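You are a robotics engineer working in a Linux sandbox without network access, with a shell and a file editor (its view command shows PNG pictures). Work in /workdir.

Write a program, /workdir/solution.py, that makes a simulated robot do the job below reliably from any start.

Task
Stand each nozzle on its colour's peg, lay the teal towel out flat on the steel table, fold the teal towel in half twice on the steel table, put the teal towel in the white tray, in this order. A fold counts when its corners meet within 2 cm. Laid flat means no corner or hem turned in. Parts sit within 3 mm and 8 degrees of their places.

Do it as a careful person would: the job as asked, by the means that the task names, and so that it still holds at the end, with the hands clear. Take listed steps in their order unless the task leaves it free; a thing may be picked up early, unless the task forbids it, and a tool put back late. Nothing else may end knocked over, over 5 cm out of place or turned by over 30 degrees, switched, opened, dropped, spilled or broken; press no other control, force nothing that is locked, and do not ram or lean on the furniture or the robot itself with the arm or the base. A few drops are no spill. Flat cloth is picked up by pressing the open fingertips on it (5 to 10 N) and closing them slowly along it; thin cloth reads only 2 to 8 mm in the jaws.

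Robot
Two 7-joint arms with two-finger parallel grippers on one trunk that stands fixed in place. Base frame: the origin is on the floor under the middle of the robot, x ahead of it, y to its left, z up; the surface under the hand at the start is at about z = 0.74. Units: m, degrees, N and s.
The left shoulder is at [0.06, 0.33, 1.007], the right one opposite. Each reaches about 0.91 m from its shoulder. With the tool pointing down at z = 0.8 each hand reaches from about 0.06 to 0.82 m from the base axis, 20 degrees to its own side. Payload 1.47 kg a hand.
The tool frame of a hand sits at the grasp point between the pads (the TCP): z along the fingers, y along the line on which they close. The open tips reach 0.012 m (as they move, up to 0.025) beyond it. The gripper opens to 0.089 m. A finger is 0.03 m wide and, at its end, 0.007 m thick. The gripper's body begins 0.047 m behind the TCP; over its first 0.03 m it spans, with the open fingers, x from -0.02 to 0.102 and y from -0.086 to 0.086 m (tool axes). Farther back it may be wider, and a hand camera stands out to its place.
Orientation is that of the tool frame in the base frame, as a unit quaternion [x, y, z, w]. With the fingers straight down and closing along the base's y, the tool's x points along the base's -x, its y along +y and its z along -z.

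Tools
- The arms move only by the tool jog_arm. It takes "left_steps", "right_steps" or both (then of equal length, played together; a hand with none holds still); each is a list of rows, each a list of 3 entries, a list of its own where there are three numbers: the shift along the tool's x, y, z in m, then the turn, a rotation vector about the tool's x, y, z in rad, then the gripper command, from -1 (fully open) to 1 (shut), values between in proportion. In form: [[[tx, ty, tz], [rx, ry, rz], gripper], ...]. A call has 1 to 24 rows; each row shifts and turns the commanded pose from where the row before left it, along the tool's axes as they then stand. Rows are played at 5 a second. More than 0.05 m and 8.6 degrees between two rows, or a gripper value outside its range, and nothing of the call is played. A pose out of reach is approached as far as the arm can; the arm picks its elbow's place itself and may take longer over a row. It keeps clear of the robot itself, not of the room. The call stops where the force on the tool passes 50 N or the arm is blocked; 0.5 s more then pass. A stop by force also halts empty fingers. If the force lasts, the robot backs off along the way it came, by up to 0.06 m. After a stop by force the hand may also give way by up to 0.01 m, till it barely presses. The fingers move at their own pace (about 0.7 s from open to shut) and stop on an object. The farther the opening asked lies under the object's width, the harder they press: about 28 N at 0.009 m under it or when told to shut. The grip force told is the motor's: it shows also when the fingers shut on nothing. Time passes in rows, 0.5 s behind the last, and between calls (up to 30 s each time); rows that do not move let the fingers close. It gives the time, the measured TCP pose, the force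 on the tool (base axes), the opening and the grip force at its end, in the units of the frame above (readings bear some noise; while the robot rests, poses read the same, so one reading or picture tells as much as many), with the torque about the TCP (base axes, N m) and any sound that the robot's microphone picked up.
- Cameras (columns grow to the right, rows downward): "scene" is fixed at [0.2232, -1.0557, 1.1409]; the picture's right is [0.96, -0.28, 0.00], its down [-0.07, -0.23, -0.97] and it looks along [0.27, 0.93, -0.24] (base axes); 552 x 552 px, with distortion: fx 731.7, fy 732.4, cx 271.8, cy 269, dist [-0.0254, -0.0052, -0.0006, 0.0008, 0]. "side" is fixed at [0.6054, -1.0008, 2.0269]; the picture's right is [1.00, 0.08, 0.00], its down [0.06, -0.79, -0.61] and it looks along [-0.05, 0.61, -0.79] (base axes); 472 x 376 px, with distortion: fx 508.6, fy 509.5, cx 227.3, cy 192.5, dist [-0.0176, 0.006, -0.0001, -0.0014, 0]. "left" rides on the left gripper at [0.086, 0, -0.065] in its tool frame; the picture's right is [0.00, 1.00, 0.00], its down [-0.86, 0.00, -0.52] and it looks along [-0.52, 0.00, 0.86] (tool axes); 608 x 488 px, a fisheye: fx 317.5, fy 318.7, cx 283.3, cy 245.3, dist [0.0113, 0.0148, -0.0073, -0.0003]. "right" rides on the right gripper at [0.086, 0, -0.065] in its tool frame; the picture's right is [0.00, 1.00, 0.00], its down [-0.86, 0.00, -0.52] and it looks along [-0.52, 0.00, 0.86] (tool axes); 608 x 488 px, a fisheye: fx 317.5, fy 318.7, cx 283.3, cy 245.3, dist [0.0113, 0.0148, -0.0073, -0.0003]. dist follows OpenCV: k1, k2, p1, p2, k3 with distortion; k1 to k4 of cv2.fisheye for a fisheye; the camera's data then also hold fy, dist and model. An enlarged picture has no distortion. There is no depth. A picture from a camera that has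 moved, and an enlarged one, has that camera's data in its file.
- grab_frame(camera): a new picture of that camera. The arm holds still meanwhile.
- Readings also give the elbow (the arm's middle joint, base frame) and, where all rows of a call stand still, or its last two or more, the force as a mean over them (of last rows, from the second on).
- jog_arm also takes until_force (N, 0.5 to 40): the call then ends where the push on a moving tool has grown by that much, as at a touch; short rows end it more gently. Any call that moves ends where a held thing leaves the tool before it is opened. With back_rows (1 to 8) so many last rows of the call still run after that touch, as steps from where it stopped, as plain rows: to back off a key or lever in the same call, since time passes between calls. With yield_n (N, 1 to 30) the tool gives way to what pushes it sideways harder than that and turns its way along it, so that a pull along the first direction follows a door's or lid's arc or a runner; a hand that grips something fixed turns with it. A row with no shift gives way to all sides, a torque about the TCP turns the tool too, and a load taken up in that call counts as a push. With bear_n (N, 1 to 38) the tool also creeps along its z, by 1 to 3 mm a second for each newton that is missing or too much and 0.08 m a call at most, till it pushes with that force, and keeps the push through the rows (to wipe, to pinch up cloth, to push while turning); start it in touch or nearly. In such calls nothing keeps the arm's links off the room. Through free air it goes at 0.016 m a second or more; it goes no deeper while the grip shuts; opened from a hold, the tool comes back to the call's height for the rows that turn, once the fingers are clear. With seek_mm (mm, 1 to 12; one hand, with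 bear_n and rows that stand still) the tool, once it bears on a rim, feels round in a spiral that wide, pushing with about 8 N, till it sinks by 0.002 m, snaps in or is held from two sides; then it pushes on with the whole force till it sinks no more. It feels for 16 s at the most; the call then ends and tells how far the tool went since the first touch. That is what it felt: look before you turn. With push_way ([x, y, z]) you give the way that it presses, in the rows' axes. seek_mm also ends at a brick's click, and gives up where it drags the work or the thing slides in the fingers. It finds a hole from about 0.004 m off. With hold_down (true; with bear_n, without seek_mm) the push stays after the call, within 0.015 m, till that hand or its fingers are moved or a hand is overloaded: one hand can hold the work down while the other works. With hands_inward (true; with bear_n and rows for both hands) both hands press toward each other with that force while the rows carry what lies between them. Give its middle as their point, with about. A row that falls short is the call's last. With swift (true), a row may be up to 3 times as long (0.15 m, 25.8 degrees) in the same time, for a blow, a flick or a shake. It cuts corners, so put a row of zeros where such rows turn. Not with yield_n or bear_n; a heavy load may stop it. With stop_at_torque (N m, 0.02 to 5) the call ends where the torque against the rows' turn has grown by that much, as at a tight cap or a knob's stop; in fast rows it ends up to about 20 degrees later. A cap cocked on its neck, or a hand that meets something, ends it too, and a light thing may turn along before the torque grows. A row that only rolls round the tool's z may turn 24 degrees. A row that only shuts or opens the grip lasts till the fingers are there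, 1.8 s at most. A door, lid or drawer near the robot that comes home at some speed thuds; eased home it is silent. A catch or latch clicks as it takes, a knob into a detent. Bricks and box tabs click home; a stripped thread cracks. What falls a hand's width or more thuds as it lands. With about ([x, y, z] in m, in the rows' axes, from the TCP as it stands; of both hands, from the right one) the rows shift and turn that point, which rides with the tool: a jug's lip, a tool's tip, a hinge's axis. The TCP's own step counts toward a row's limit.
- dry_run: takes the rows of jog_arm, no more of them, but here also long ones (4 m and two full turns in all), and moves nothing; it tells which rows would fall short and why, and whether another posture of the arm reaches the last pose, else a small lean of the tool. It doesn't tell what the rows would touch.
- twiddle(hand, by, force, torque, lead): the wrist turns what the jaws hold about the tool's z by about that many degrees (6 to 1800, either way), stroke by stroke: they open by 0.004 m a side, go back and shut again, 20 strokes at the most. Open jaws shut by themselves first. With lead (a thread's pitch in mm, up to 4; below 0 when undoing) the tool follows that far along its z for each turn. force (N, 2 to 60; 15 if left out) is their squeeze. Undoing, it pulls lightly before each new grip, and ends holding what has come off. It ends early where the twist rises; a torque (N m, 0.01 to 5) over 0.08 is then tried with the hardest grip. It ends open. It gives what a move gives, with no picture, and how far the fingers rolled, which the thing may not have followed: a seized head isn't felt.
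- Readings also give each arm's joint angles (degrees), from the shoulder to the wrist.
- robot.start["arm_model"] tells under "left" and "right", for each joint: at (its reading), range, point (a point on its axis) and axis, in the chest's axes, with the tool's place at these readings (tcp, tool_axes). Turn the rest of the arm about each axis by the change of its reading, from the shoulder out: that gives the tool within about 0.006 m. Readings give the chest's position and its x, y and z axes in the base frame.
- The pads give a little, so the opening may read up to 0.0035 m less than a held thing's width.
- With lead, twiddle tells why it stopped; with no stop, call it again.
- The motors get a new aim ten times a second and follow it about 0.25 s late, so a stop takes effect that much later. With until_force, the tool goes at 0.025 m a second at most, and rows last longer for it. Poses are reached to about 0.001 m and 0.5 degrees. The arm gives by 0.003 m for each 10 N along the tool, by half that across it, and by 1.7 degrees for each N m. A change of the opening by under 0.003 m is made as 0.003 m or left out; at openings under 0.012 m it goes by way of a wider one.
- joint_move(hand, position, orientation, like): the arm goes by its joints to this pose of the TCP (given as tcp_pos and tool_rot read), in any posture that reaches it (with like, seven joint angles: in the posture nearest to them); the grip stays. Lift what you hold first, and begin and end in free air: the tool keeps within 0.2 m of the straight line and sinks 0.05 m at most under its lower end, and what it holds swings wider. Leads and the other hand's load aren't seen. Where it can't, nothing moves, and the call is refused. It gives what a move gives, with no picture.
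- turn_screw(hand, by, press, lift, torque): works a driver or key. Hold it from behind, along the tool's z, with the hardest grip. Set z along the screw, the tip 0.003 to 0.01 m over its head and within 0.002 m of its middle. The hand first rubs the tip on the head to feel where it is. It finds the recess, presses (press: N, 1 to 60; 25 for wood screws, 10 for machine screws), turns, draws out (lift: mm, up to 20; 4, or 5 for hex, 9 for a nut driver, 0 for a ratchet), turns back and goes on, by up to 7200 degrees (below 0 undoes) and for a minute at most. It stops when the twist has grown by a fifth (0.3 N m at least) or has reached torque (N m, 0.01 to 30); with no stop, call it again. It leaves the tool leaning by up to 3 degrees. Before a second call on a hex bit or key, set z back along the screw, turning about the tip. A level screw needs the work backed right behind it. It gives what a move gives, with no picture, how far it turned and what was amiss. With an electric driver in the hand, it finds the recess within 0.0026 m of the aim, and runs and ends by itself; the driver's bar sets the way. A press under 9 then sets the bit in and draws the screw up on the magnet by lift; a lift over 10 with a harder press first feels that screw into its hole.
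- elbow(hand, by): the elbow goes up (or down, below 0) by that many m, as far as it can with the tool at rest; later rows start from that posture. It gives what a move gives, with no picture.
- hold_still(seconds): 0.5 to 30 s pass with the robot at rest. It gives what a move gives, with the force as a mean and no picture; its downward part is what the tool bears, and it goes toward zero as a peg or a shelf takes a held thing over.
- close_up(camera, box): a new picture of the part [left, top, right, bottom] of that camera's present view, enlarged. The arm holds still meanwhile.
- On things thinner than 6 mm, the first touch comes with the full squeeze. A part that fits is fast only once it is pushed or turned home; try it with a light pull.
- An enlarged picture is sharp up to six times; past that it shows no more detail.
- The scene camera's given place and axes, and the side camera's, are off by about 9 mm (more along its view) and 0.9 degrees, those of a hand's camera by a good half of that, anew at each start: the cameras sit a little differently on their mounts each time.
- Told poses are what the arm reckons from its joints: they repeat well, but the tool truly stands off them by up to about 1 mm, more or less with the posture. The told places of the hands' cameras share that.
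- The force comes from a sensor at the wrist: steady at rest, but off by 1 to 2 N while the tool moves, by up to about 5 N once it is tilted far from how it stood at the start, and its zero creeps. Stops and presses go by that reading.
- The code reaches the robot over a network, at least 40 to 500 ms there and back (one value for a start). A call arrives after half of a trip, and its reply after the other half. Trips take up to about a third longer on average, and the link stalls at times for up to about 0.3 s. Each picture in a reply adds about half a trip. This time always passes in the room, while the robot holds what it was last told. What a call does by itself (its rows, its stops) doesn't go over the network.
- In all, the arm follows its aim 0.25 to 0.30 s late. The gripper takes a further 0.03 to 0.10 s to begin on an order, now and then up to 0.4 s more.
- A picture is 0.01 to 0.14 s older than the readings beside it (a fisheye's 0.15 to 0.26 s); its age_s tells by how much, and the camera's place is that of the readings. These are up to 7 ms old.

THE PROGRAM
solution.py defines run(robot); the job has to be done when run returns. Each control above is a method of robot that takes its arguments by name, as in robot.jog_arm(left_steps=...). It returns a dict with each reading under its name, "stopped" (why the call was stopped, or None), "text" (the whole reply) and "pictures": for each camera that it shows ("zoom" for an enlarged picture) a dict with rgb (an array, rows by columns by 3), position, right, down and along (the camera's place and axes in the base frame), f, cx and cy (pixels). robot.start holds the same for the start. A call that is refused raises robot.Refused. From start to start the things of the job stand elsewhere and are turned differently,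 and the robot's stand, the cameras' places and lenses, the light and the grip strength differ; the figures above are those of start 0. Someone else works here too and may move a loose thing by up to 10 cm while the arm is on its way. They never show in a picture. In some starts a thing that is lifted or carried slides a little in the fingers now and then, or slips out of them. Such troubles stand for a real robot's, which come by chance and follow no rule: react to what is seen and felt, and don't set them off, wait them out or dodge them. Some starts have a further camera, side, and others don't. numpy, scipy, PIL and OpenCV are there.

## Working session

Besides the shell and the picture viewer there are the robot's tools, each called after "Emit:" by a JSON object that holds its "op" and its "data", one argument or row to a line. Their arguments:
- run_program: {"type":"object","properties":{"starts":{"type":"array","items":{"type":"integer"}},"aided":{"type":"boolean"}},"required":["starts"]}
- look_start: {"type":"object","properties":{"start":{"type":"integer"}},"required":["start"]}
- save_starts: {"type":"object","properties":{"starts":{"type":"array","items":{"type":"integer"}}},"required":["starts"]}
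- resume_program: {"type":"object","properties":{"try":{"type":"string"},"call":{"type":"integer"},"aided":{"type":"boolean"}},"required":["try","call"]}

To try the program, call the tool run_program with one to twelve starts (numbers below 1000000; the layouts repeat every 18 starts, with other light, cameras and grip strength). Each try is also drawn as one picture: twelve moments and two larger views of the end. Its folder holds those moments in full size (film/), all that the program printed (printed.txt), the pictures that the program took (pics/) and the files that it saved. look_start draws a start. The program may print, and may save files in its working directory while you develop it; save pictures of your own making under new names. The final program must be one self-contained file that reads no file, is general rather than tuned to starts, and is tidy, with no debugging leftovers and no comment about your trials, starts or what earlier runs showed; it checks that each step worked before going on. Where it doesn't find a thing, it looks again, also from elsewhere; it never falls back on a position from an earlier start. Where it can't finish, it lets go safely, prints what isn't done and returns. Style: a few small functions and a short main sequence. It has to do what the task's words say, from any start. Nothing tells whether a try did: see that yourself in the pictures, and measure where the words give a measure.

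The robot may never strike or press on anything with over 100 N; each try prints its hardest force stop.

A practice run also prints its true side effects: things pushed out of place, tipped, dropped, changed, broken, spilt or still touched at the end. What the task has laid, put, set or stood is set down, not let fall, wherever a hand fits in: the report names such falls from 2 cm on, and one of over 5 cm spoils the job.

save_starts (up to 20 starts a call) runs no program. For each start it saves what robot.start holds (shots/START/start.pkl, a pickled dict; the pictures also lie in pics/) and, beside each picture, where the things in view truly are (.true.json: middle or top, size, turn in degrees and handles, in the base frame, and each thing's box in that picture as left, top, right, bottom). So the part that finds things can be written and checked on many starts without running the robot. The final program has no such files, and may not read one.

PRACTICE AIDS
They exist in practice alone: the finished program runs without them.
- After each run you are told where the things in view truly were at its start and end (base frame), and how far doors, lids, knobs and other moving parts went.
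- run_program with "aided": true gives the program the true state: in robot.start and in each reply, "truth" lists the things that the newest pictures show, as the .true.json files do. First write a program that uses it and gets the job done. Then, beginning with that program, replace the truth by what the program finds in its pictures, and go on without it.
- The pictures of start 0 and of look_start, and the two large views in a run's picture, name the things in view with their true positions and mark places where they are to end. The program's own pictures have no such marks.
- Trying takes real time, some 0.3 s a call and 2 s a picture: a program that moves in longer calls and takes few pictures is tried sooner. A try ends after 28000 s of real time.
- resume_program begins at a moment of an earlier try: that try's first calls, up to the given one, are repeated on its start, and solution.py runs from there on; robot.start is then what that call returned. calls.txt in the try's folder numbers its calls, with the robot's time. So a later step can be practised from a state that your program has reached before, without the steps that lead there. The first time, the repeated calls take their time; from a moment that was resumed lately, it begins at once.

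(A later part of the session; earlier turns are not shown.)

```bash
cd /workdir/dev; cat p7_spread.py p8_fold.py e9.py
```

```text
# ---------------------------------------------------------------- spreading the towel

def can_pinch(bench, tray, hand, place):
    return (place[0] > bench.front + 0.01 and np.linalg.norm(reaching_lean(hand, (*place, TOUCH_Z))) < 22
            and abs(tray.outside(place)) > 0.02 and distance(list(bench.pegs.values()), place).min() > 0.05)


def firm_grip(hand, tip):
    return Grip(tip.place + 0.015 * tip.inward, bearing(tip.inward), 50 * SIDE[hand], 0.04)


def take_first_tip(rig, bench, tray, towel, misses):
    """Pinch what looks most like a corner, or else the cloth's middle; gives the hand that holds it."""
    depth = ndimage.distance_transform_edt(towel.mask * (GRID[..., 0] > bench.front))
    middle = Tip(GRID[np.unravel_index(depth.argmax(), depth.shape)], heading(90), 60)
    options = [(tip.flaw + 30 * distance(tip.place, SHOULDER[hand][:2]) + 25 * sum(distance(m, tip.place) < 0.03 for m in misses),
                hand, tip) for tip in [*towel.tips(), middle] for hand in HANDS if can_pinch(bench, tray, hand, tip.place)]
    if not options:
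        raise Unfinished("no part of the towel is within reach")
    _, hand, tip = min(options, key=lambda option: option[0])
    note("first", hand, tip)  #D
    park(rig, bench, OTHER[hand])
    if pinch(rig, towel, {hand: firm_grip(hand, tip)}):
        return hand
    misses.append(tip.place)
    return None


def take_next_tip(rig, bench, tray, hand, toward):
    """While the other hand holds on, pinch the corner on the table that lies farthest toward a direction."""
    for _ in range(3):
        rig.go(hand, (bench.front + 0.04, bench.middle + 0.06 * SIDE[hand], 1.02), yaw=180 * SIDE[hand], lean=(18, 0),
               gap=OPEN, swift=True)
        towel = Towel([rig.look(hand)])
        tips = [tip for tip in towel.tips() if can_pinch(bench, tray, hand, tip.place) and tip.flaw < 45
                and distance(tip.place, rig.place(OTHER[hand])[:2]) > 0.19 and abs(tip.place[1] - bench.middle) < 0.2
                and tip.place[0] < bench.front + 0.25]
        if not tips:
            plan_image("none", towel, bench)  #D
            return False
        tip = max(tips, key=lambda tip: tip.place @ toward - 0.002 * tip.flaw)
        plan_image("next", towel, bench, [tip.place])  #D
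        note("next", hand, tip, true_index(tip.place))  #D
        if pinch(rig, towel, {hand: firm_grip(hand, tip)}):
            return True
    return False


def stretch(rig, bench):
    """Lift the towel by both pinches and draw it taut; gives their distance, or None if one let it slip."""
    span = max(span_of(rig) - 0.04, 0.19)
    low = min(HANDS, key=lambda hand: rig.aim[hand][2])
    rig.go(low, z=TOUCH_Z + 0.08)
    if carry(rig, bench, span, [(0.12, 0.39)]) and carry(rig, bench, 0.48, [(0.12, 0.39)], until_force=2):
        note("taut", span_of(rig), rig.force("left"), rig.force("right"), rig.width("left"), rig.width("right"))  #D
        return span_of(rig)
    note("LOST in stretch", span_of(rig), rig.width("left"), rig.width("right"))  #D
    return None


def open_out(rig, bench, tray, anchor):
    """Work from corner to corner (trailing one, then its neighbours) until the hands hold a long side."""
    trailing = True
    for _ in range(6):
        if not holds(rig, anchor):
            break
        hand, side = OTHER[anchor], SIDE[anchor]
        if trailing:
            trail(rig, bench, anchor)
        if not take_next_tip(rig, bench, tray, hand, np.array([0, -side] if trailing else [-0.3, side])):
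            if trailing:
                break
            trailing = True
            continue
        span = stretch(rig, bench)
        if span:
            hang = np.interp(span, [WIDTH, LENGTH - 0.03, LENGTH + 0.06], [LENGTH, WIDTH + 0.01, 0.24])
            laid = min(hang - 0.05, 0.2)
            carry(rig, bench, span - 0.025, [(0.04, hang + 0.02), (0.06 + laid, hang - laid)], step=0.035)
        if not (holds(rig, hand) and holds(rig, anchor)):
            anchor, trailing = hand if holds(rig, hand) else anchor, True
            continue
        if not trailing and abs(span - LENGTH + 0.015) < 0.03:
            let_go(rig, HANDS)
            return
        let_go(rig, [anchor])
        anchor, trailing = hand, False
        rig.move({anchor: [rig.reaching(anchor, (bench.front + 0.25, bench.middle - 0.26 * side, max(rig.aim[anchor][2], 0.87)),
                                        yaw=-220 * side)]})
    set_down(rig, bench)


def free_long_side(bench, tray, towel):
    """Two clean corners with a whole long hem between them, as {hand: tip}; None if there are none."""
    options = []
    for left, right in itertools.permutations(towel.tips(), 2):
        hem = left.place - right.place
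        inward = unit(left.inward + right.inward)
        line = np.linspace(left.place, right.place, 20)[2:-2]
        if (abs(np.linalg.norm(hem) - LENGTH + 0.01) < 0.025 and abs(bearing(hem) - 90) < 40
                and max(left.flaw, right.flaw) < 30 and abs(inward @ unit(hem)) < 0.4
                and towel.covers(line + 0.025 * inward).all() and not towel.covers(line - 0.02 * inward).any()
                and can_pinch(bench, tray, "left", left.place) and can_pinch(bench, tray, "right", right.place)):
            options.append((left.flaw + right.flaw - 4 * inward[0], {"left": left, "right": right}))
    return min(options, key=lambda option: option[0])[1] if options else None


def lay_by_hem(rig, bench, towel, tips):
    """Lift the towel by two neighbouring corners and lay it down again, the same side up, the far hem trailing."""
    gap, inset = VARIANT["lay"]  #D
    ZOOM[0] = "left"  #D
    grips = {hand: Grip(tip.place + inset * tip.inward, bearing(tip.inward), 45 * SIDE[hand], gap) for hand, tip in tips.items()}
    if not pinch(rig, towel, grips):
        ZOOM[0] = False  #D
        return
    span = LENGTH - 2 * 0.7 * (inset + 0.005)
    near, far = 0.02, 0.02 + WIDTH
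    if tips["left"].inward[0] + tips["right"].inward[0] > 0:
        stations = [(far + 0.02, WIDTH + 0.03), (near + 0.04, 0.03), (near + 0.01, 0.005)]
    else:
        stations = [(near + 0.01, WIDTH + 0.03), (far - 0.04, 0.03), (far - 0.01, 0.005)]
    if carry(rig, bench, span, [(0.15, 0.2), stations[0]]) and carry(rig, bench, span, stations[1:], step=0.03):
        zoom(HANDS)  #D
        let_go(rig, HANDS)
    else:
        set_down(rig, bench)
    ZOOM[0] = False  #D


def lies_flat(towel):
    return (np.abs(towel.size - [LENGTH, WIDTH]).max() < 0.014 and max(towel.bluntness()) < 0.012
            and towel.area > 0.95 * towel.size.prod())


def spread(rig, bench):
    misses = []
    for _ in range(10):
        views = look_down(rig, bench)
        towel, tray = Towel(views), Tray(views[1])
        report("spread", towel, bench)  #D
        if towel.area < 0.005:
            raise Unfinished("the towel was not found on the table")
        if lies_flat(towel):
            return towel
        if tips := free_long_side(bench, tray, towel):
            lay_by_hem(rig, bench, towel, tips)
        elif anchor := take_first_tip(rig, bench, tray, towel, misses):
            open_out(rig, bench, tray, anchor)
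    raise Unfinished("the towel could not be laid flat")


# ---------------------------------------------------------------- folding

def turn_over(rig, ends):
    """Carry the pinched hem over in a low arc to {hand: (place, turn of the hand, outward)} and put it down."""
    ways = {hand: [] for hand in ends}
    for hand, (place, turn, _) in ends.items():
        start = rig.aim[hand]
        for cos, sin in heading(np.linspace(0, 180, 16)[2:]):
            share = (1 - cos) / 2
            z = TOUCH_Z + 0.007 + 0.36 * distance(start[:2], place) * sin
            ways[hand].append(rig.reaching(hand, (*(start[:2] + share * (place - start[:2])), z), yaw=start[3] + share * turn))
    rig.move(ways)
    if not all(holds(rig, hand) for hand in ends):
        return False
    zoom(ends)  #D
    if VARIANT["release"] == "wipe":  #D
        rig.move({hand: [rig.pose(hand, gap=0.012)] for hand in ends})
        rig.move({hand: [rig.pose(hand, place + 0.03 * outward, z=TOUCH_Z + 0.005)] for hand, (place, _, outward) in ends.items()}, step=0.01)
        let_go(rig, ends, 0.012)
    else:  #D
        let_go(rig, ends)  #D
    return True


def fold_lengthwise(rig, bench, towel):
    """Lay the far corners on the near ones."""
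    gap, inset, land = VARIANT["fold"]  #D
    for _ in range(3):
        grips, ends = {}, {}
        for hand, side in SIDE.items():
            from_far, from_near = (-unit(side * towel.along + far * towel.across) for far in (1, -1))
            grips[hand] = Grip(towel.corner(side, 1) + inset * from_far, bearing(from_far), -45 * side, gap)
            ends[hand] = (towel.corner(side, -1) + land * from_near, -90 * side, -from_near)
        ZOOM[0] = "left"  #D
        if pinch(rig, towel, grips):
            return turn_over(rig, ends)
        ZOOM[0] = False  #D
        towel = Towel(look_down(rig, bench))
        report("refold1", towel, bench)  #D
        if not lies_flat(towel):
            break
    return False


def fold_across(rig, bench, towel):
    """Lay the strip's right end on its left end."""
    gap, inset, land = VARIANT["fold"]  #D
    park(rig, bench, "left")
    right, left = (towel.centre + way * towel.size[0] / 2 * towel.along for way in (-1, 1))
    ZOOM[0] = "right"  #D
    return (pinch(rig, towel, {"right": Grip(right + inset * towel.along, bearing(towel.along), 0, gap)})
            and turn_over(rig, {"right": (left - land * towel.along, 0, towel.along)}))


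# ---------------------------------------------------------------- the tray

def look_at_tray(rig, bench):
    rig.go("right", (bench.front + 0.11, bench.middle - 0.27, 1.04), yaw=-180, lean=(20, 0), swift=True)
    tray = Tray(rig.look("right"))
    note("tray", tray.score, tray.centre, tray.turn, truth("tray"))  #D
    return tray


def slide_tray(rig, tray, shift, turn):
    """Take the tray by the middle of its left rim and slide it; tells whether the rim was gripped."""
    start, end = (centre + TRAY[1] / 2 * heading(angle + 90)
                  for centre, angle in ((tray.centre, tray.turn), (tray.centre + shift, tray.turn + turn)))
    z = TOUCH_Z + 0.01
    grip = Grip(start, tray.turn + 90, 0, 0.026)
    rig.move({"right": [grip_pose(rig, "right", grip, z + 0.07)]}, swift=True)
    rig.go("right", z=z + 0.022)
    gripped = rig.go("right", z=z, until_force=5)
    if gripped:
        rig.go("right", gap=0)
        gripped = rig.width("right") > 0.001
    note("  rim", gripped, rig.width("right"), rig.force("right"))  #D
    if gripped:
        rig.go("right", end, yaw=rig.aim["right"][3] + turn, step=0.015)
    let_go(rig, ["right"], 0.026)
    return gripped


def make_room(rig, bench):
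    """Slide the tray aside if it stands where the towel is to lie; gives the (shift, turn) that undoes it."""
    undo = np.zeros(3)
    for _ in range(4):
        tray = look_at_tray(rig, bench)
        shift = np.array([0, bench.middle - LENGTH / 2 - 0.032 - TRAY[1] / 2 - tray.centre[1]])
        if shift[1] > 0.2 * abs(np.radians(tray.turn)) - 0.008:
            break
        if slide_tray(rig, tray, np.minimum(shift, 0), -tray.turn):
            undo -= [*np.minimum(shift, 0), -tray.turn]
    return undo


def put_in_tray(rig, bench, towel):
    """Take the packet by its fold, and lay it in the tray."""
    fold = towel.centre - towel.size[0] / 2 * towel.along
    if not pinch(rig, towel, {"right": Grip(fold + 0.006 * towel.along, bearing(towel.along), 0, 0.04)}):
        return False
    ZOOM[0] = False  #D
    hang = towel.size[0]
    rig.move({"right": [rig.reaching("right", (*towel.centre, TOUCH_Z + hang + 0.04))]}, step=0.025)
    peek("scene")  #D
    rig.move({"right": [rig.reaching("right", (bench.front + 0.16, bench.middle - 0.26, TOUCH_Z + hang + 0.06), yaw=-180)]}, step=0.03)
    tray = Tray(rig.look("right"))
    note("tray", tray.score, tray.centre, tray.turn, truth("tray"))  #D
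    way = heading(tray.turn)
    stations = [(hang / 2 + 0.005, hang + 0.04), (hang / 2, hang), (0.04 - hang / 2, 0.035), (0.012 - hang / 2, 0.012)]
    rig.move({"right": [rig.reaching("right", (*(tray.centre + x * way), TOUCH_Z + height), yaw=tray.turn - 270)
                        for x, height in stations]}, step=0.02)
    peek("scene")  #D
    let_go(rig, ["right"], 0.025)
    return True


def run(robot):
    seed = int(abs(robot.start["left_tcp_pos"][0]) * 1e4)
    VARIANT["lay"] = [(0.04, 0.004), (0.03, 0.006)][seed % 2]
    VARIANT["fold"] = [(0.04, 0.003, 0.012), (0.03, 0.005, 0.012)][seed // 2 % 2]
    VARIANT["release"] = ["wipe", "open"][seed // 4 % 2]
    note("VARIANT", VARIANT)
    rig = Rig(robot)
    bench = survey(rig)
    place_nozzles(rig, bench)
    park(rig, bench, "left")
    undo = make_room(rig, bench)
    try:
        towel = spread(rig, bench)
    except Unfinished as e:
        print(e); return
    if not fold_lengthwise(rig, bench, towel): return
    ZOOM[0] = False
    towel = Towel(look_down(rig, bench)); report("fold1", towel, bench)
    if not fold_across(rig, bench, towel): return
    ZOOM[0] = False
    towel = Towel(look_down(rig, bench)); report("fold2", towel, bench)
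    park(rig, bench, "left")
    slide_tray(rig, look_at_tray(rig, bench), undo[:2], undo[2])
    put_in_tray(rig, bench, towel)
    towel = Towel(look_down(rig, bench)); report("end", towel, bench)
```

```bash
cd /workdir/dev; cat p3_survey.py p4_nozzles.py dbg.py sm.py build.py view.py; ls /workdir/runs | tail -20; ls /workdir/runs/010_start24 | head -100
```

```text
# ---------------------------------------------------------------- survey

def disc_centre(view, outline):
    points = view.on_plane(outline, DISC_Z)
    fit = least_squares(lambda p: distance(points, p[:2]) - p[2], [*points.mean(0), DISC_RADIUS],
                        loss="cauchy", f_scale=0.0004, x_scale=0.001)
    on_circle = np.mean(np.abs(fit.fun) < 0.0012)
    return fit.x[:2] if on_circle > 0.6 and abs(fit.x[2] - DISC_RADIUS) < 0.002 else None


def find_pegs(view):
    """The four discs, one of each colour, in an evenly spaced row; None if they are not all seen."""
    discs = [[centre for _, _, outline in view.blobs(colour, DISC_Z, 5e-4)
              if (centre := disc_centre(view, outline)) is not None] for colour in COLOURS]
    for row in itertools.product(*discs):
        row = np.array(row)
        steps = np.diff(row[np.argsort(row[:, np.ptp(row, axis=0).argmax()])], axis=0)
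        if distance(steps, steps.mean(0)).max() < 0.005 and 0.04 < np.linalg.norm(steps.mean(0)) < 0.08:
            return row
    return None


def calibrate(rig, shots, pegs):
    """Fit the hand cameras' mounting errors and the pegs' places to the discs seen in (hand, view) shots."""
    sightings = []
    for hand, view in shots:
        for index, colour in enumerate(COLOURS):
            for place, _, outline in view.blobs(colour, DISC_Z, 5e-4):
                if distance(place, pegs[index]) < 0.03 and (centre := disc_centre(view, outline)) is not None:
                    sightings.append((HANDS.index(hand), view.picture, index, view.project([*centre, DISC_Z])))

    def misfit(p):
        fixes, places = p[:12].reshape(2, 6), p[12:].reshape(4, 2)
        errors = [View(picture, fixes[hand]).on_plane(pixel, DISC_Z) - places[index]
                  for hand, picture, index, pixel in sightings]
        return np.r_[np.ravel(errors) / 0.0004, (fixes / np.repeat([0.004, 0.008], 3)).ravel(),
                     (places - pegs).ravel() / 0.03]

    fit = least_squares(misfit, np.r_[np.zeros(12), pegs.ravel()], loss="soft_l1", f_scale=2, x_scale=0.001)
    rig.fix = dict(zip(HANDS, fit.x[:12].reshape(2, 6)))
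    note("calib", len(sightings), [s[0] for s in sightings].count(1), "rms mm", np.sqrt(np.mean(fit.fun[:-20] ** 2)) * 0.4, "fix", fit.x[:12] * 1000, "pegs", fit.x[12:])  #D
    return fit.x[12:].reshape(4, 2)


def table_edge(view, start, outward):
    """How far from `start` the table ends in the direction `outward`: the sharpest long step into the dark."""
    reach = np.arange(0.06, 0.3, 0.002)
    along = np.linspace(-0.08, 0.08, 41)[:, None, None] * np.array([outward[1], -outward[0]])
    band = view.sample(view.balanced, start + reach[:, None] * outward + along, TABLE)
    level = np.log(band + 0.05)
    drop = np.median((level[:, :-4] - level[:, 4:]).max(-1) * (band[:, 4:].sum(-1) > 0), 0)
    first = np.argmax(drop > min(0.18, 0.7 * drop.max()))
    return reach[2:-2][first + drop[first:first + 5].argmax()]


class Bench:
    """The fixed things: the pegs, the table's front edge and the wall along its left edge."""

    def __init__(self, pegs, view):
        self.pegs = dict(zip(COLOURS, pegs))
        self.rack = pegs.mean(0)
        self.front = self.rack[0] - table_edge(view, self.rack, np.array([-1, 0]))
        self.wall = self.rack[1] + table_edge(view, self.rack + [0, 0.06], np.array([0, 1])) + 0.06 + WALL_GAP
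        self.middle = pegs[:, 1].min() - 0.043 - LENGTH / 2     # of the place where the towel is to be spread


def turn_cameras_outward(rig):
    """The wrists start near a joint limit, where the elbows would swing wide: turn them before going anywhere."""
    ways = {}
    for hand in HANDS:
        yaw, goal = rig.aim[hand][3], 180 * SIDE[hand]
        ways[hand] = [rig.pose(hand, yaw=yaw + 0.22 * (goal - yaw)),
                      rig.pose(hand, HOME[hand][:3], yaw=yaw + 0.5 * (goal - yaw)), HOME[hand]]
    rig.move({hand: way[:1] for hand, way in ways.items()}, swift=True)
    rig.move({hand: way[1:] for hand, way in ways.items()}, swift=True)


def survey(rig):
    """Find the pegs, and calibrate both hand cameras on them from several sides."""
    shots = [(hand, View(rig.robot.start["pictures"][hand], rig.fix[hand])) for hand in HANDS]
    turn_cameras_outward(rig)
    pegs = find_pegs(shots[0][1])
    for place in ((0.42, 0.26, 1.0), (0.55, 0.28, 0.98), (0.45, 0.12, 1.0), (0.34, 0.28, 0.98)):
        if pegs is None:
            rig.go("left", place, lean=(20, 0))
            pegs = find_pegs(rig.look("left"))
    if pegs is None:
        raise Unfinished("the pegs were not found")
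    x, y = pegs.mean(0)
    for hand, at, yaw, lean in (("left", (x, y - 0.06, 0.96), 90, (0, 0)),
                                ("left", (x + 0.01, y, 0.86), 180, (5, 0)),
                                ("left", (x - 0.06, y, 0.98), 180, (12, 0))):
        rig.go(hand, at, yaw=yaw, lean=lean, swift=True)
        shots.append((hand, rig.look(hand)))
    overview = shots[-1][1].picture
    for at, yaw, lean in (((x - 0.06, y - 0.30, 0.98), -180, (20, 20)), ((x - 0.03, y - 0.26, 0.90), -260, (5, 15))):
        rig.go("right", at, yaw=yaw, lean=lean, swift=True)
        shots.append(("right", rig.look("right")))
    rig.move({"right": [HOME["right"]]}, swift=True)
    pegs = calibrate(rig, shots, pegs)
    bench = Bench(pegs, View(overview, rig.fix["left"]))
    rig.wall = bench.wall
    return bench


# ---------------------------------------------------------------- nozzles

UP = np.array([0.0, 0.0, 1.0])
GRIP_Z = TABLE + 0.042          # TCP height at which the fingertips hold a standing nozzle's body
NOZZLE_GAP = 0.046
# Points on a hand's outline, in its tool frame: knuckles, camera, the box opposite it, wrist.
HAND_OUTLINE = np.array([[x, y, z] for x, half, z in ((-0.02, 0.07, -0.047), (0.02, 0.07, -0.047), (0.117, 0.02, -0.06),
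                                                      (-0.062, 0.03, -0.085), (-0.05, 0.05, -0.17), (0.05, 0.05, -0.17),
                                                      (-0.08, 0.08, -0.25), (0.08, 0.08, -0.25)) for y in (-half, half)])


def body_misfit(view, outline, middle, axis):
    """How far (pixels) a patch's hull lies from that of a nozzle's body, leaving out the end behind its neck."""
    across = unit(np.cross(axis, [0.3, 0.8, 0.1]))
    ring = BODY_RADIUS * heading(np.arange(0, 360, 10)) @ [across, np.cross(axis, across)]
    ends = middle + np.outer([-0.5, 0.5], axis) * BODY_LENGTH
    rims = view.project(np.vstack([ends[0] + ring, ends[1] + ring]))
    foot, neck = view.project(ends)
    ways = heading(bearing(neck - foot) + np.linspace(70, 290, 23)).T
    return (outline @ ways).max(0) + 0.3 - (rims @ ways).max(0)


def fit_standing(view, outline, base=TABLE):
    z = base + BODY_MIDDLE
    fit = least_squares(lambda p: body_misfit(view, outline, np.r_[p, z], UP), view.on_plane(outline.mean(0), z),
                        loss="soft_l1", f_scale=0.7, diff_step=1e-4)
    scale = distance(view.origin, np.r_[fit.x, z]) / view.focal[0]
    return fit.x, np.sqrt(np.mean(fit.fun ** 2)) * scale


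def find_nozzle(view, bench, colour):
    """Where the nozzle of this colour stands on the table, away from its peg; None if it is not seen so."""
    patches = [(area, outline) for place, area, outline in view.blobs(colour, TABLE + BODY_MIDDLE, 1.2e-4)
               if distance(view.on_plane(outline.mean(0), DISC_Z), bench.pegs[colour]) > 0.022
               and place[0] > bench.front - 0.02 and place[1] < bench.wall + 0.02]
    fits = [fit_standing(view, outline) for _, outline in patches]
    note("   find", colour, fits, (truth(colour) or {}).get("centre"))  #D
    fits = [fit for fit in fits if fit[1] < 0.003]
    return min(fits, key=lambda fit: fit[1])[0] if fits else None


def plan_grasp(bench, place, others):
    """The hand's (room, yaw, lean) that keeps the fingers off the neighbours and the hand off the wall."""
    plans = []
    obstacles = [(other, 0.014) for other in others] + [(peg, 0.011) for peg in bench.pegs.values()]
    for yaw, tilt in itertools.product(range(60, 271, 15), (0, 8, 16, -8, -16)):
        lean = tilt * heading(yaw)
        room = bench.wall - place[1] - attitude(yaw, lean).apply(HAND_OUTLINE)[:, 1].max()
        for other, radius in obstacles:
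            offset = np.abs(heading(np.array([yaw, yaw + 90])) @ (other - place)) - [0.015, NOZZLE_GAP / 2 + 0.014]
            room = min(room, np.linalg.norm(np.maximum(offset, 0)) + min(offset.max(), 0) - radius)
        plans.append((min(room, 0.015) - 1e-5 * abs(yaw - 180) - 2e-4 * abs(tilt), yaw, lean))
    return max(plans, key=lambda plan: plan[0])


def pick_nozzle(rig, bench, colour, place, others):
    """Look again from just above, since it may have been moved meanwhile, then grip and lift it."""
    for _ in range(4):
        _, yaw, lean = plan_grasp(bench, place, others)
        rig.go("left", (*place, GRIP_Z + 0.06), yaw=yaw, lean=lean, gap=NOZZLE_GAP, swift=True)
        seen = find_nozzle(rig.look("left"), bench, colour)
        if seen is None:
            return False
        moved, place = distance(seen, place), seen
        if moved < 0.008:
            break
    else:
        return False
    down = [rig.pose("left", (*place, GRIP_Z + 0.03)), rig.pose("left", (*place, GRIP_Z))]
    if not rig.move({"left": down}, step=0.015):
        return False
    rig.move({"left": [rig.pose("left", gap=gap) for gap in (0.032, 0.012)]})
    note("  grip", colour, place, yaw, lean, rig.width("left"), rig.force("left"))  #D
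    rig.go("left", z=GRIP_Z + 0.058, step=0.03)
    return 0.017 < rig.width("left") < 0.026


def seat_nozzle(rig, peg):
    seated = GRIP_Z + DISC_Z - TABLE
    rig.go("left", peg)
    rig.go("left", z=seated + PEG_HEIGHT + 0.006)
    rig.go("left", z=seated - 0.005, until_force=5)
    if rig.place("left")[2] > seated + 0.004:
        note("  caught", rig.place("left")[2] - seated)  #D
        rig.play({"left": [rig.pose("left")]}, bear_n=8, seek_mm=7)
    note("  seat", rig.place("left"), rig.place("left")[2] - seated, rig.force("left"), rig.width("left"))  #D
    rig.go("left", gap=0.034)
    rig.go("left", z=GRIP_Z + 0.07)


def look_at_rack(rig, bench):
    rig.go("left", (*(bench.rack - [0.06, 0]), 0.98), yaw=180, lean=(12, 0), gap=OPEN, swift=True)
    return rig.look("left")


def place_nozzles(rig, bench):
    for _ in range(8):
        view = look_at_rack(rig, bench)
        loose = {colour: place for colour in COLOURS if (place := find_nozzle(view, bench, colour)) is not None}
        if not loose:
            return
        others = {colour: [place for name, place in loose.items() if name != colour] for colour in loose}
        colour = max(loose, key=lambda name: plan_grasp(bench, loose[name], others[name])[0])
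        if pick_nozzle(rig, bench, colour, loose[colour], others[colour]):
            seat_nozzle(rig, bench.pegs[colour])
        else:
            rig.go("left", gap=NOZZLE_GAP)
            rig.go("left", z=GRIP_Z + 0.07)


import time as _time, pickle as _pickle
_LOG = []
_T0 = _time.time()
_ROB = None
def _fmt(a):
    if isinstance(a, (float, np.floating)): return f"{a:.4f}".rstrip("0")
    if isinstance(a, np.ndarray) and a.dtype.kind == "f": return str(np.round(a, 4).tolist()).replace(" ", "")
    if isinstance(a, dict): return "{" + " ".join(f"{k}:{_fmt(v)}" for k, v in a.items()) + "}"
    if isinstance(a, (list, tuple)): return "[" + ",".join(_fmt(v) for v in a) + "]"
    return str(a)
def note(*a):
    if _ROB is None: print(*map(_fmt, a)); return
    with open("log.txt", "a") as f: f.write(f"[{_ROB.n} {_ROB.last.get('clock', 0):.0f}s] " + " ".join(map(_fmt, a)) + "\n")
def truth(name):
    for t in (_ROB.last.get("truth") or [] if _ROB else []):
        if name in t["name"]: return t
def tt():
    t = truth("towel")
    return t and (t["own_corners"], t["lies_open"])
def peek(*cams):
    for c in cams:
        if c in _ROB.start["pictures"] or c == "scene": _ROB.grab_frame(camera=c)
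def dump(tag, obj):
    if _ROB is not None: _pickle.dump(obj, open(f"d{_ROB.n:03d}_{tag}.pkl", "wb"))
def dimg(tag, img):
    if _ROB is not None: cv2.imwrite(f"d{_ROB.n:03d}_{tag}.png", img)
class _Spy:
    def __init__(s, robot):
        s.robot, s.start, s.Refused, s.n, s.last = robot, robot.start, robot.Refused, 0, dict(robot.start)
    def __getattr__(s, name):
        def f(**k):
            r = getattr(s.robot, name)(**k)
            s.n += 1; s.last.update(r)
            with open("trace.txt", "a") as o:
                t = truth("towel")
                o.write(f"{s.n} {name} t={s.last['clock']} w={_time.time()-_T0:.0f} " + _fmt({a: (len(b) if a.endswith('steps') else b) for a, b in k.items()}) + " " + " ".join(f"{h[0]}:{s.last[h+'_tcp_pos']} F{s.last[h+'_wrist_force']} g{s.last[h+'_grip_width']}/{s.last[h+'_grasp_force']} e{s.last[h+'_elbow']} q{s.last[h+'_joint angles']}".replace(", ", ",") for h in HANDS if h + "_steps" in k or k.get("hand") == h) + (f" T{t['own_corners']} {t['lies_open']}".replace(", ", ",") if t and name == "grab_frame" else "") + (f" STOP {r['stopped']}" if r.get("stopped") else "") + "".join(" | " + l for l in r["text"].split("\n") if not l.startswith(("left_", "right_", "chest", "clock", "left joints allow", "right joints allow")) and name not in ("grab_frame", "close_up")) + "\n")
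            if name in ("grab_frame", "close_up") and s.last.get("truth"):
                with open("truths.txt", "a") as o: o.write(repr((s.n, s.last["truth"])) + "\n")
            return r
        return f
_run = run
def run(robot):
    global _ROB
    _ROB = _Spy(robot)
    _run(_ROB)
def plan_image(tag, towel, bench, marks=()):
    sel = (slice(int((bench.front - 0.25) / CELL), int((bench.front + 0.22) / CELL)), slice(int((bench.middle + 0.4) / CELL), int((bench.middle + 1.0) / CELL)))
    g = cv2.resize(GRID[sel].astype(np.float32), None, fx=1.5, fy=1.5)[::-1, ::-1].copy()
    v = towel.views[0]
    im = np.clip(v.sample(v.balanced, g, CLOTH_Z) * 170, 0, 255).astype(np.uint8)[:, :, ::-1].copy()
    px = lambda p: tuple(int(round(a)) for a in ((g[0, 0] - p[:2]) / (CELL / 1.5))[::-1])
    for p in towel.outline[::3]: cv2.circle(im, px(p), 0, (0, 255, 255), -1)
    t = tt()
    for i, k in enumerate(t[0] if t else []):
        cv2.circle(im, px(np.array(k)), 2, (0, 0, 255), -1); cv2.putText(im, str(i), px(np.array(k)), 0, 0.5, (0, 0, 255), 1)
    for p in marks: cv2.circle(im, px(np.array(p)), 6, (255, 0, 0), 1)
    dimg(tag, im)
ZOOM = [False]
def zoom(hands, size=70):
    if not ZOOM[0]: return
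    for hand in hands:
        if ZOOM[0] is not True and hand != ZOOM[0]: continue
        p = _ROB.last["pictures"].get(hand) if 0 else _ROB.start["pictures"][hand]
        cx, cy = p["cx"], p["cy"] + 35
        _ROB.close_up(camera=hand, box=[int(cx - size), int(cy - size), int(cx + size), int(cy + size)])
def flatness():
    c = np.array(tt()[0]); d = lambda i, j: round(float(distance(c[i], c[j])) * 1000)
    return f"sides {d(0,1)} {d(2,3)} | {d(1,2)} {d(0,3)} | {d(0,2)} {d(1,3)} z{((c[:,2]-0.74)*1000).round().astype(int).tolist()} open {tt()[1]}"
VARIANT = {"lay": (0.04, 0.004), "fold": (0.04, 0.003, 0.012), "release": "wipe"}
def true_index(place):
    t = tt()
    if not t: return None
    d = distance(np.array(t[0])[:, :2], place); return int(d.argmin()), round(float(d.min()), 3)
def report(tag, towel, bench):
    note(tag.upper(), flatness() if tt() else "", "| size", towel.size.round(3), "fill", round(towel.area / max(towel.size.prod(), 1e-6), 3), "blunt", (np.array(towel.bluntness()) * 1000).round().astype(int).tolist(), "flaws", [int(t.flaw) for t in towel.tips()])
    plan_image(tag, towel, bench)
import sys,re,glob
for d in sorted(glob.glob(f'/workdir/runs/{sys.argv[1]}')):
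    out='== '+d.split('/')[-1]
    for l in open(d+'/log.txt'):
        n,l=re.match(r'\[(\d+) \d+s\] *(.*)',l).groups(); w=l.split()
        if w[0] in('SPREAD','FOLD1','FOLD2','END','REFOLD1','PACKET'):
            o=re.search(r'open ([\d.]+)',l); out+=f"\n{n}:{w[0][:6]} {o and o.group(1)}"
            if len(sys.argv)>2 and (not o or float(o.group(1))>0.8 or w[0]!='SPREAD'): out+=' '+l[len(w[0]):].replace(', ',',')+'\n   '
        elif w[0]=='first': out+=f" first{w[1][0].upper()}"
        elif w[0]=='next': out+=f" >{w[1][0].upper()}{w[-1]}"
        elif w[0]=='changed' and float(w[2])>0.25: out+=f" chg{w[2][:4]}"
        elif w[0]=='lifted': out+=' w'+'/'.join(f"{float(x)*1000:.1f}" for x in w[1].strip('[]').split(','))
        elif w[0]=='taut': out+=f" T{w[1][:5]}"
        elif w[0]=='LOST': out+=f" LOST{w[3][:4]}"
        elif w[0] in('MISS','caught'): out+=f" {w[0]}{n}"
        elif w[0]=='VARIANT': out+=l[7:]
    print(out)
import sys, glob, re
final = '--final' in sys.argv
extra = [a for a in sys.argv[1:] if a.endswith('.py')]
src = ''.join(open(f).read() for f in sorted(glob.glob('/workdir/dev/p[0-9]*.py')))
if final:
    src = ''.join(l for l in src.splitlines(True) if not l.rstrip().endswith('#D')).rstrip() + '\n'
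else:
    src += ''.join('\n' + open(f).read() for f in extra)
    if 'def run(' not in src: src += '\ndef run(robot): pass\n'
    src += '\n' + open('/workdir/dev/dbg.py').read()
    open('/workdir/dev/sol.py', 'w').write(src)
if '--lib' not in sys.argv: open('/workdir/solution.py', 'w').write(src)
compile(src, 's', 'exec')
import glob,sys,numpy as np,cv2
def mont(fs,out='/workdir/pics/v.png',w=400,h=330,cols=4):
    im=[]
    for f in fs:
        a=cv2.imread(f) if isinstance(f,str) else f
        s=min(w/a.shape[1],h/a.shape[0]); a=cv2.resize(a,None,fx=s,fy=s,interpolation=cv2.INTER_AREA)
        b=np.zeros((h,w,3),np.uint8); b[:a.shape[0],:a.shape[1]]=a[:h,:w]
        if isinstance(f,str): cv2.putText(b,'/'.join(f.split('/')[-1:])[:-4],(3,14),0,0.5,(0,0,255),1)
        im.append(b)
    while len(im)%cols: im.append(im[0]*0)
    cv2.imwrite(out,np.vstack([np.hstack(im[i:i+cols]) for i in range(0,len(im),cols)]))
if __name__=='__main__':
    w,h,cols=map(int,sys.argv[1].split('x'))
    mont([f for f in sys.argv[2:] if '/000_' not in f],w=w,h=h,cols=cols)
007_start15
007_start17
007_start3
007_start8
008_start11
008_start12
008_start6
008_start7
009_start10
009_start12
009_start14
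009_start5
009_start7
009_start9
010_start19
010_start24
010_start25
010_start27
010_start29
010_start35
calls.txt
d079_spread.png
d092_next.png
d108_next.png
d124_spread.png
d138_spread.png
d151_next.png
d167_none.png
d172_none.png
d181_spread.png
d194_next.png
d211_next.png
d227_none.png
d232_next.png
d248_next.png
d264_spread.png
d277_next.png
d293_none.png
d298_next.png
d314_next.png
d330_spread.png
d343_next.png
d359_next.png
d375_spread.png
d392_spread.png
d411_spread.png
d430_spread.png
film
film.png
log.txt
pics
printed.txt
solution.py
trace.txt
truths.txt
```

```bash
cd /workdir/dev; python sm.py '010_start24' v | head -150; nproc; free -g; python -c "import mujoco; print(mujoco.__version__)"; pip list 2>/dev/null | head -50
```

```text
== 010_start24 {lay:[0.03,0.006] fold:[0.04,0.003,0.012] release:open}
79:SPREAD 0.31 firstR w2.0 >L[3,0.005] w2.5 T0.452 >R[0,0.002] w2.0 T0.346
124:SPREAD 0.53 firstL w0.0
138:SPREAD 0.53 firstR w2.5 >L[2,0.005] w2.7 T0.397
181:SPREAD 0.23 firstR w2.0 >L[2,0.005] w2.0 T0.448 >R[1,0.023] w2.5 T0.339 >L[3,0.039] w8.0 T0.400 >R[0,0.005] w2.0 T0.367
264:SPREAD 0.42 firstL w2.0 >R[0,0.003] w2.0 T0.388 >L[2,0.076] w2.5 T0.369 >R[0,0.037] w2.5 T0.343
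330:SPREAD 0.41 firstR w2.0 >L[3,0.048] w3.2 T0.351 >R[1,0.029] w3.2 T0.340
375:SPREAD 0.44 w0.0/0.5
392:SPREAD 0.43 w2.5/2.5
411:SPREAD 0.47 w2.5/1.5
430:SPREAD 0.48 w2.5/0.5
2
               total        used        free      shared  buff/cache   available
Mem:               3           0           3           0           0           3
Swap:              0           0           0
3.10.0
```

```bash
cd /workdir/dev; python view.py 400x320x5 /workdir/runs/010_start24/d*.png; python -c "
import cv2; print(cv2.imread('/workdir/pics/v.png').shape, cv2.imread('/workdir/runs/010_start24/d079_spread.png').shape)"
```

```text
(1920, 2000, 3) (352, 450, 3)
```

View /workdir/pics/v.png

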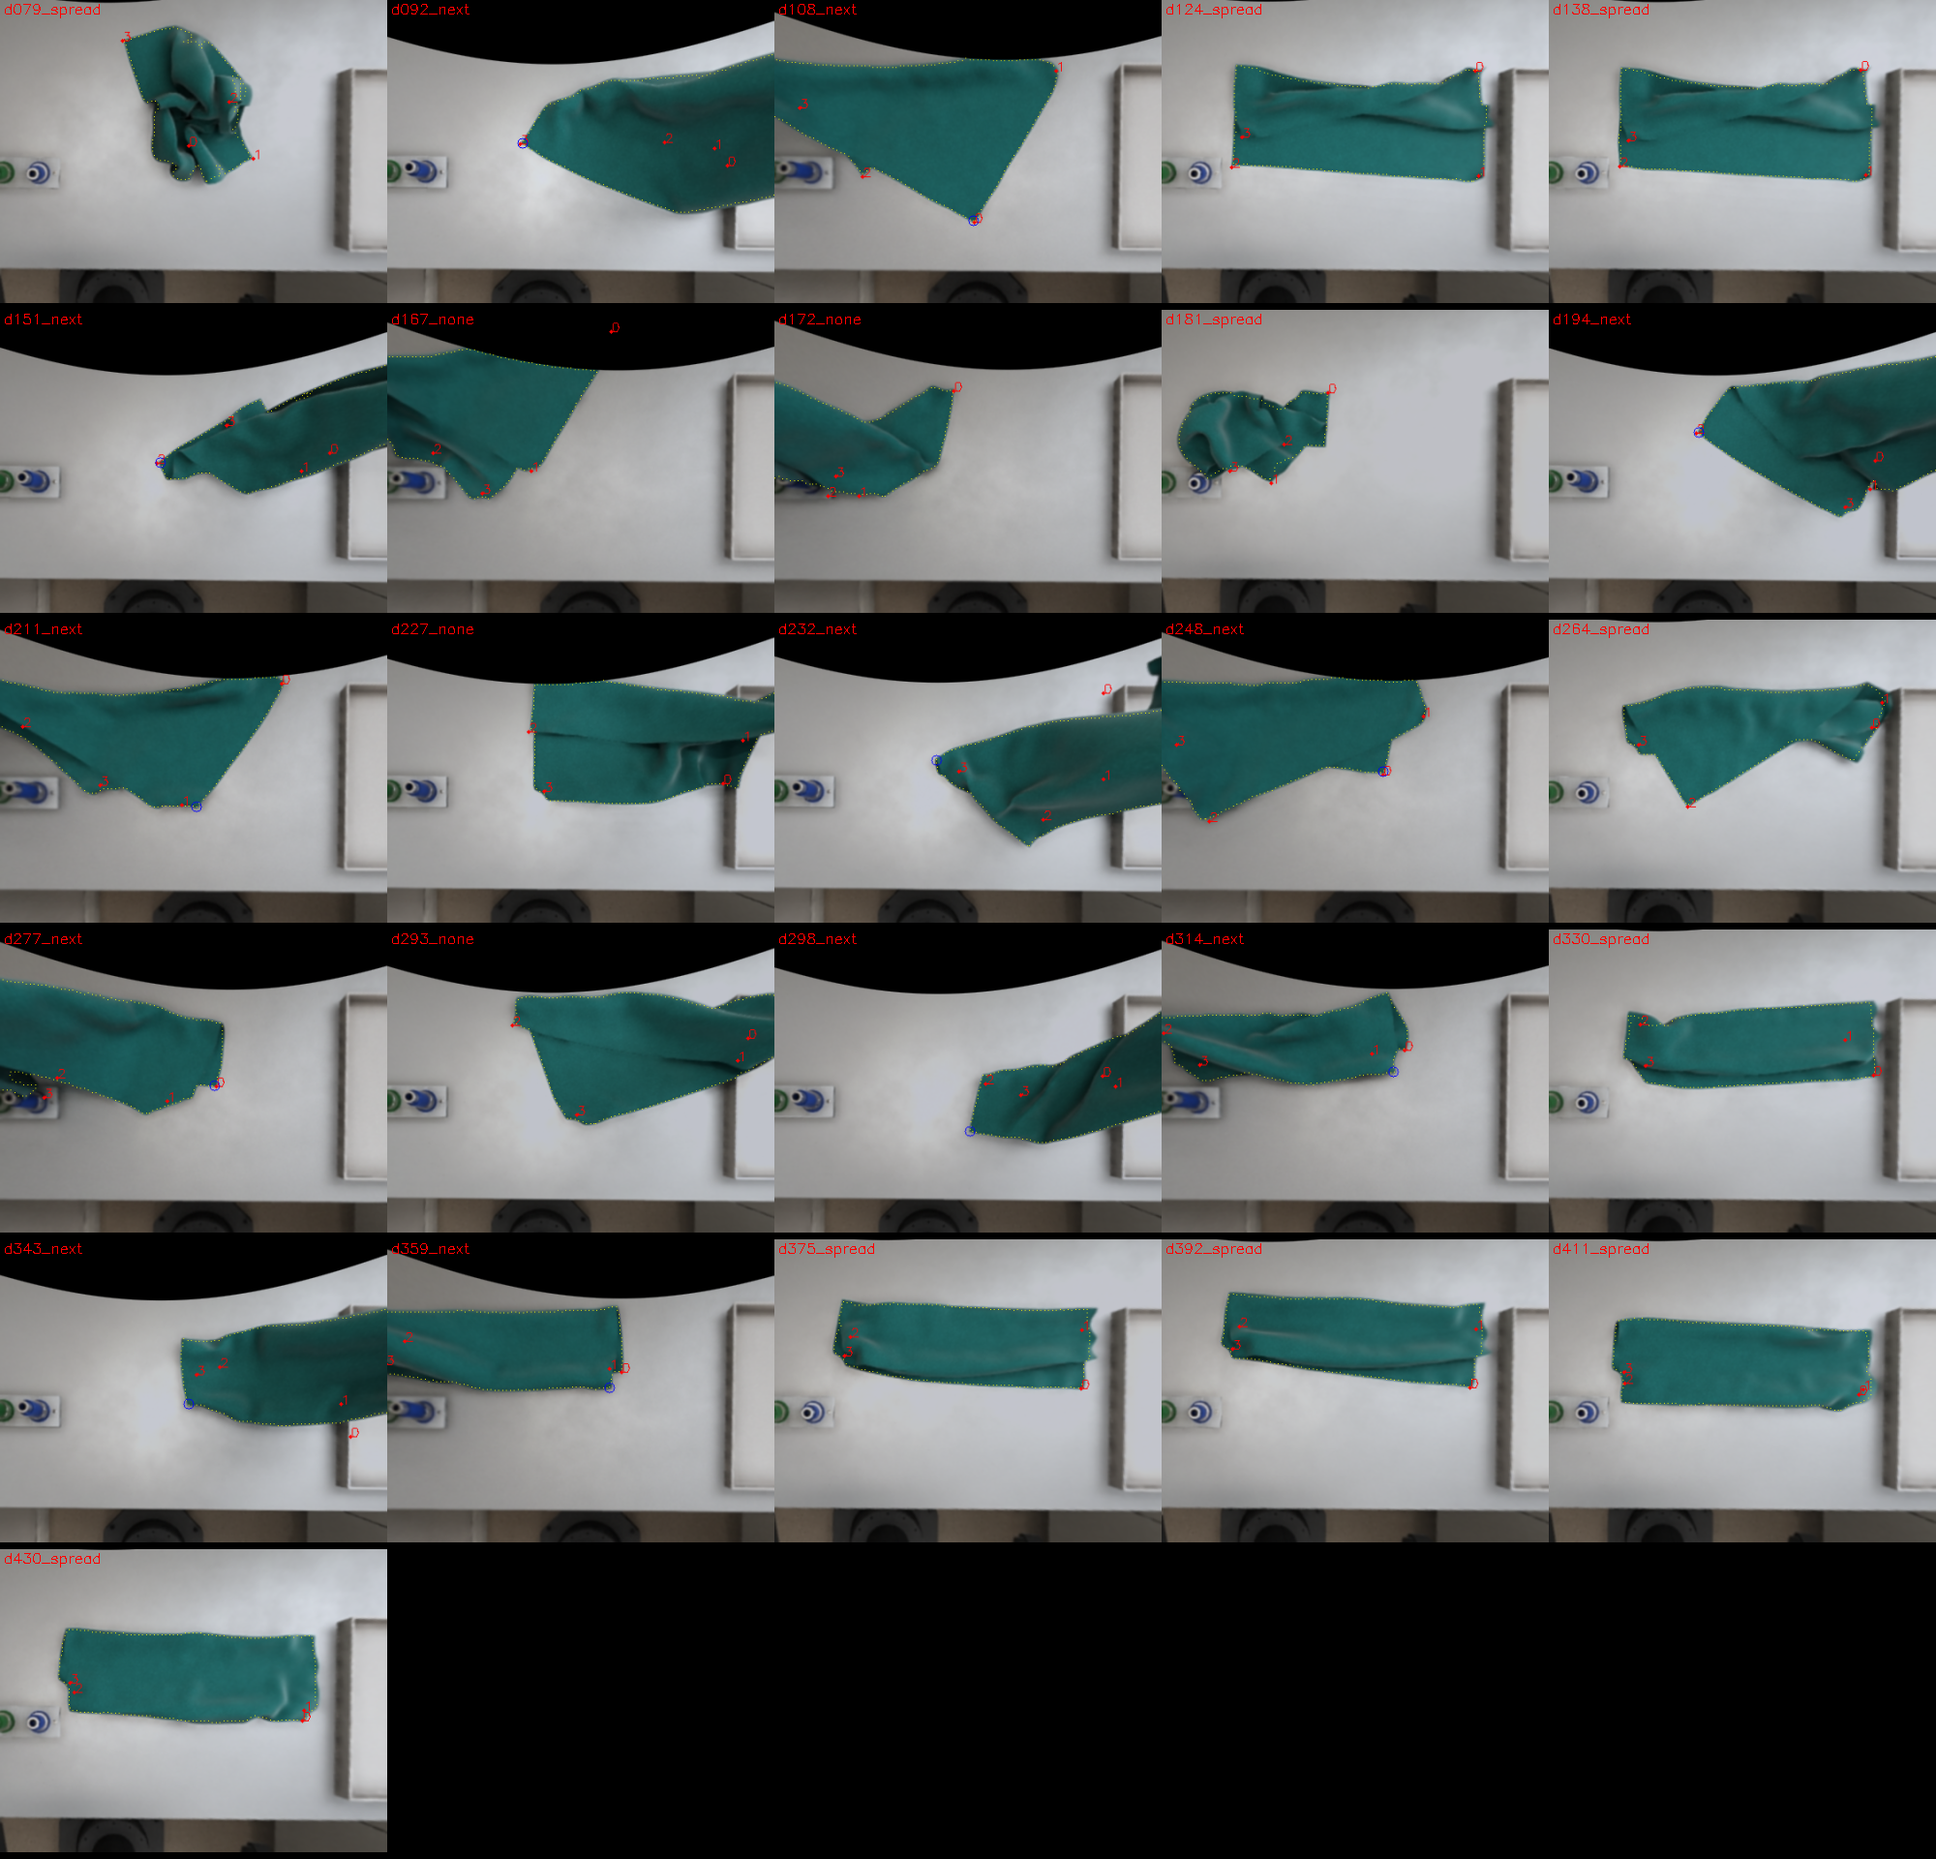

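```bash
cd /workdir/dev; python sm.py '010_start25'; python sm.py '010_start27'; python view.py 300x235x6 /workdir/runs/010_start25/d*.png /workdir/runs/010_start27/d*.png
```

```text
== 010_start25 {lay:[0.04,0.004] fold:[0.04,0.003,0.012] release:wipe}
93:SPREAD 0.31 firstL w2.4 >R[1,0.005] w2.4 T0.448 >L[3,0.004] w0.0 >L[3,0.004] w1.9 T0.444 >R[0,0.003] w1.9 T0.355
172:SPREAD 0.71 w0.0/0.0
189:SPREAD 0.72 w0.0/0.0
206:SPREAD 0.71 w0.0/2.4
223:SPREAD 0.69 w0.0/1.9
240:SPREAD 0.69 w0.0/1.9
257:SPREAD 0.69 w0.0/1.9
274:SPREAD 0.69 w0.0/1.9
291:SPREAD 0.68 w0.0/2.4
308:SPREAD 0.67 firstL w1.9 >R[0,0.012] w2.9 T0.437 >L[3,0.078] w3.6 T0.325
== 010_start27 {lay:[0.04,0.004] fold:[0.03,0.005,0.012] release:open} caught74
110:SPREAD 0.28 firstR w2.0 >L[3,0.004] w2.0 T0.450 >R[0,0.004] w2.0 T0.356
155:SPREAD 0.71 w2.0/2.3
174:SPREAD 0.7 firstL w2.0 >R[0,0.005] w2.0 T0.440 >L[3,0.004] w2.3 T0.334 >R[1,0.004] w2.0 T0.462 >L[0,0.004] w2.0 T0.236 >R[2,0.003] w2.0 T0.425
279:SPREAD 0.31 firstR w2.0 >L[3,0.004] w2.0 T0.456 >R[0,0.004] w2.0 T0.364
324:SPREAD 0.79 w1.6/0.0
341:SPREAD 0.76 w0.0/2.0
358:SPREAD 0.75 w0.0/2.0
375:SPREAD 0.75 w0.0/0.0
392:SPREAD 0.75 firstL w2.9 >R[1,0.009] w2.3 T0.396 >L[2,0.005] w2.0 T0.340
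437:SPREAD 0.56 firstR w2.0 >L[2,0.003] w1.6 T0.441 >R[3,0.006] w2.0 T0.239 >L[0,0.004] w1.6 T0.336 >R[1,0.007] w2.9 T0.246 >L[2,0.004] w2.0 T0.315
```

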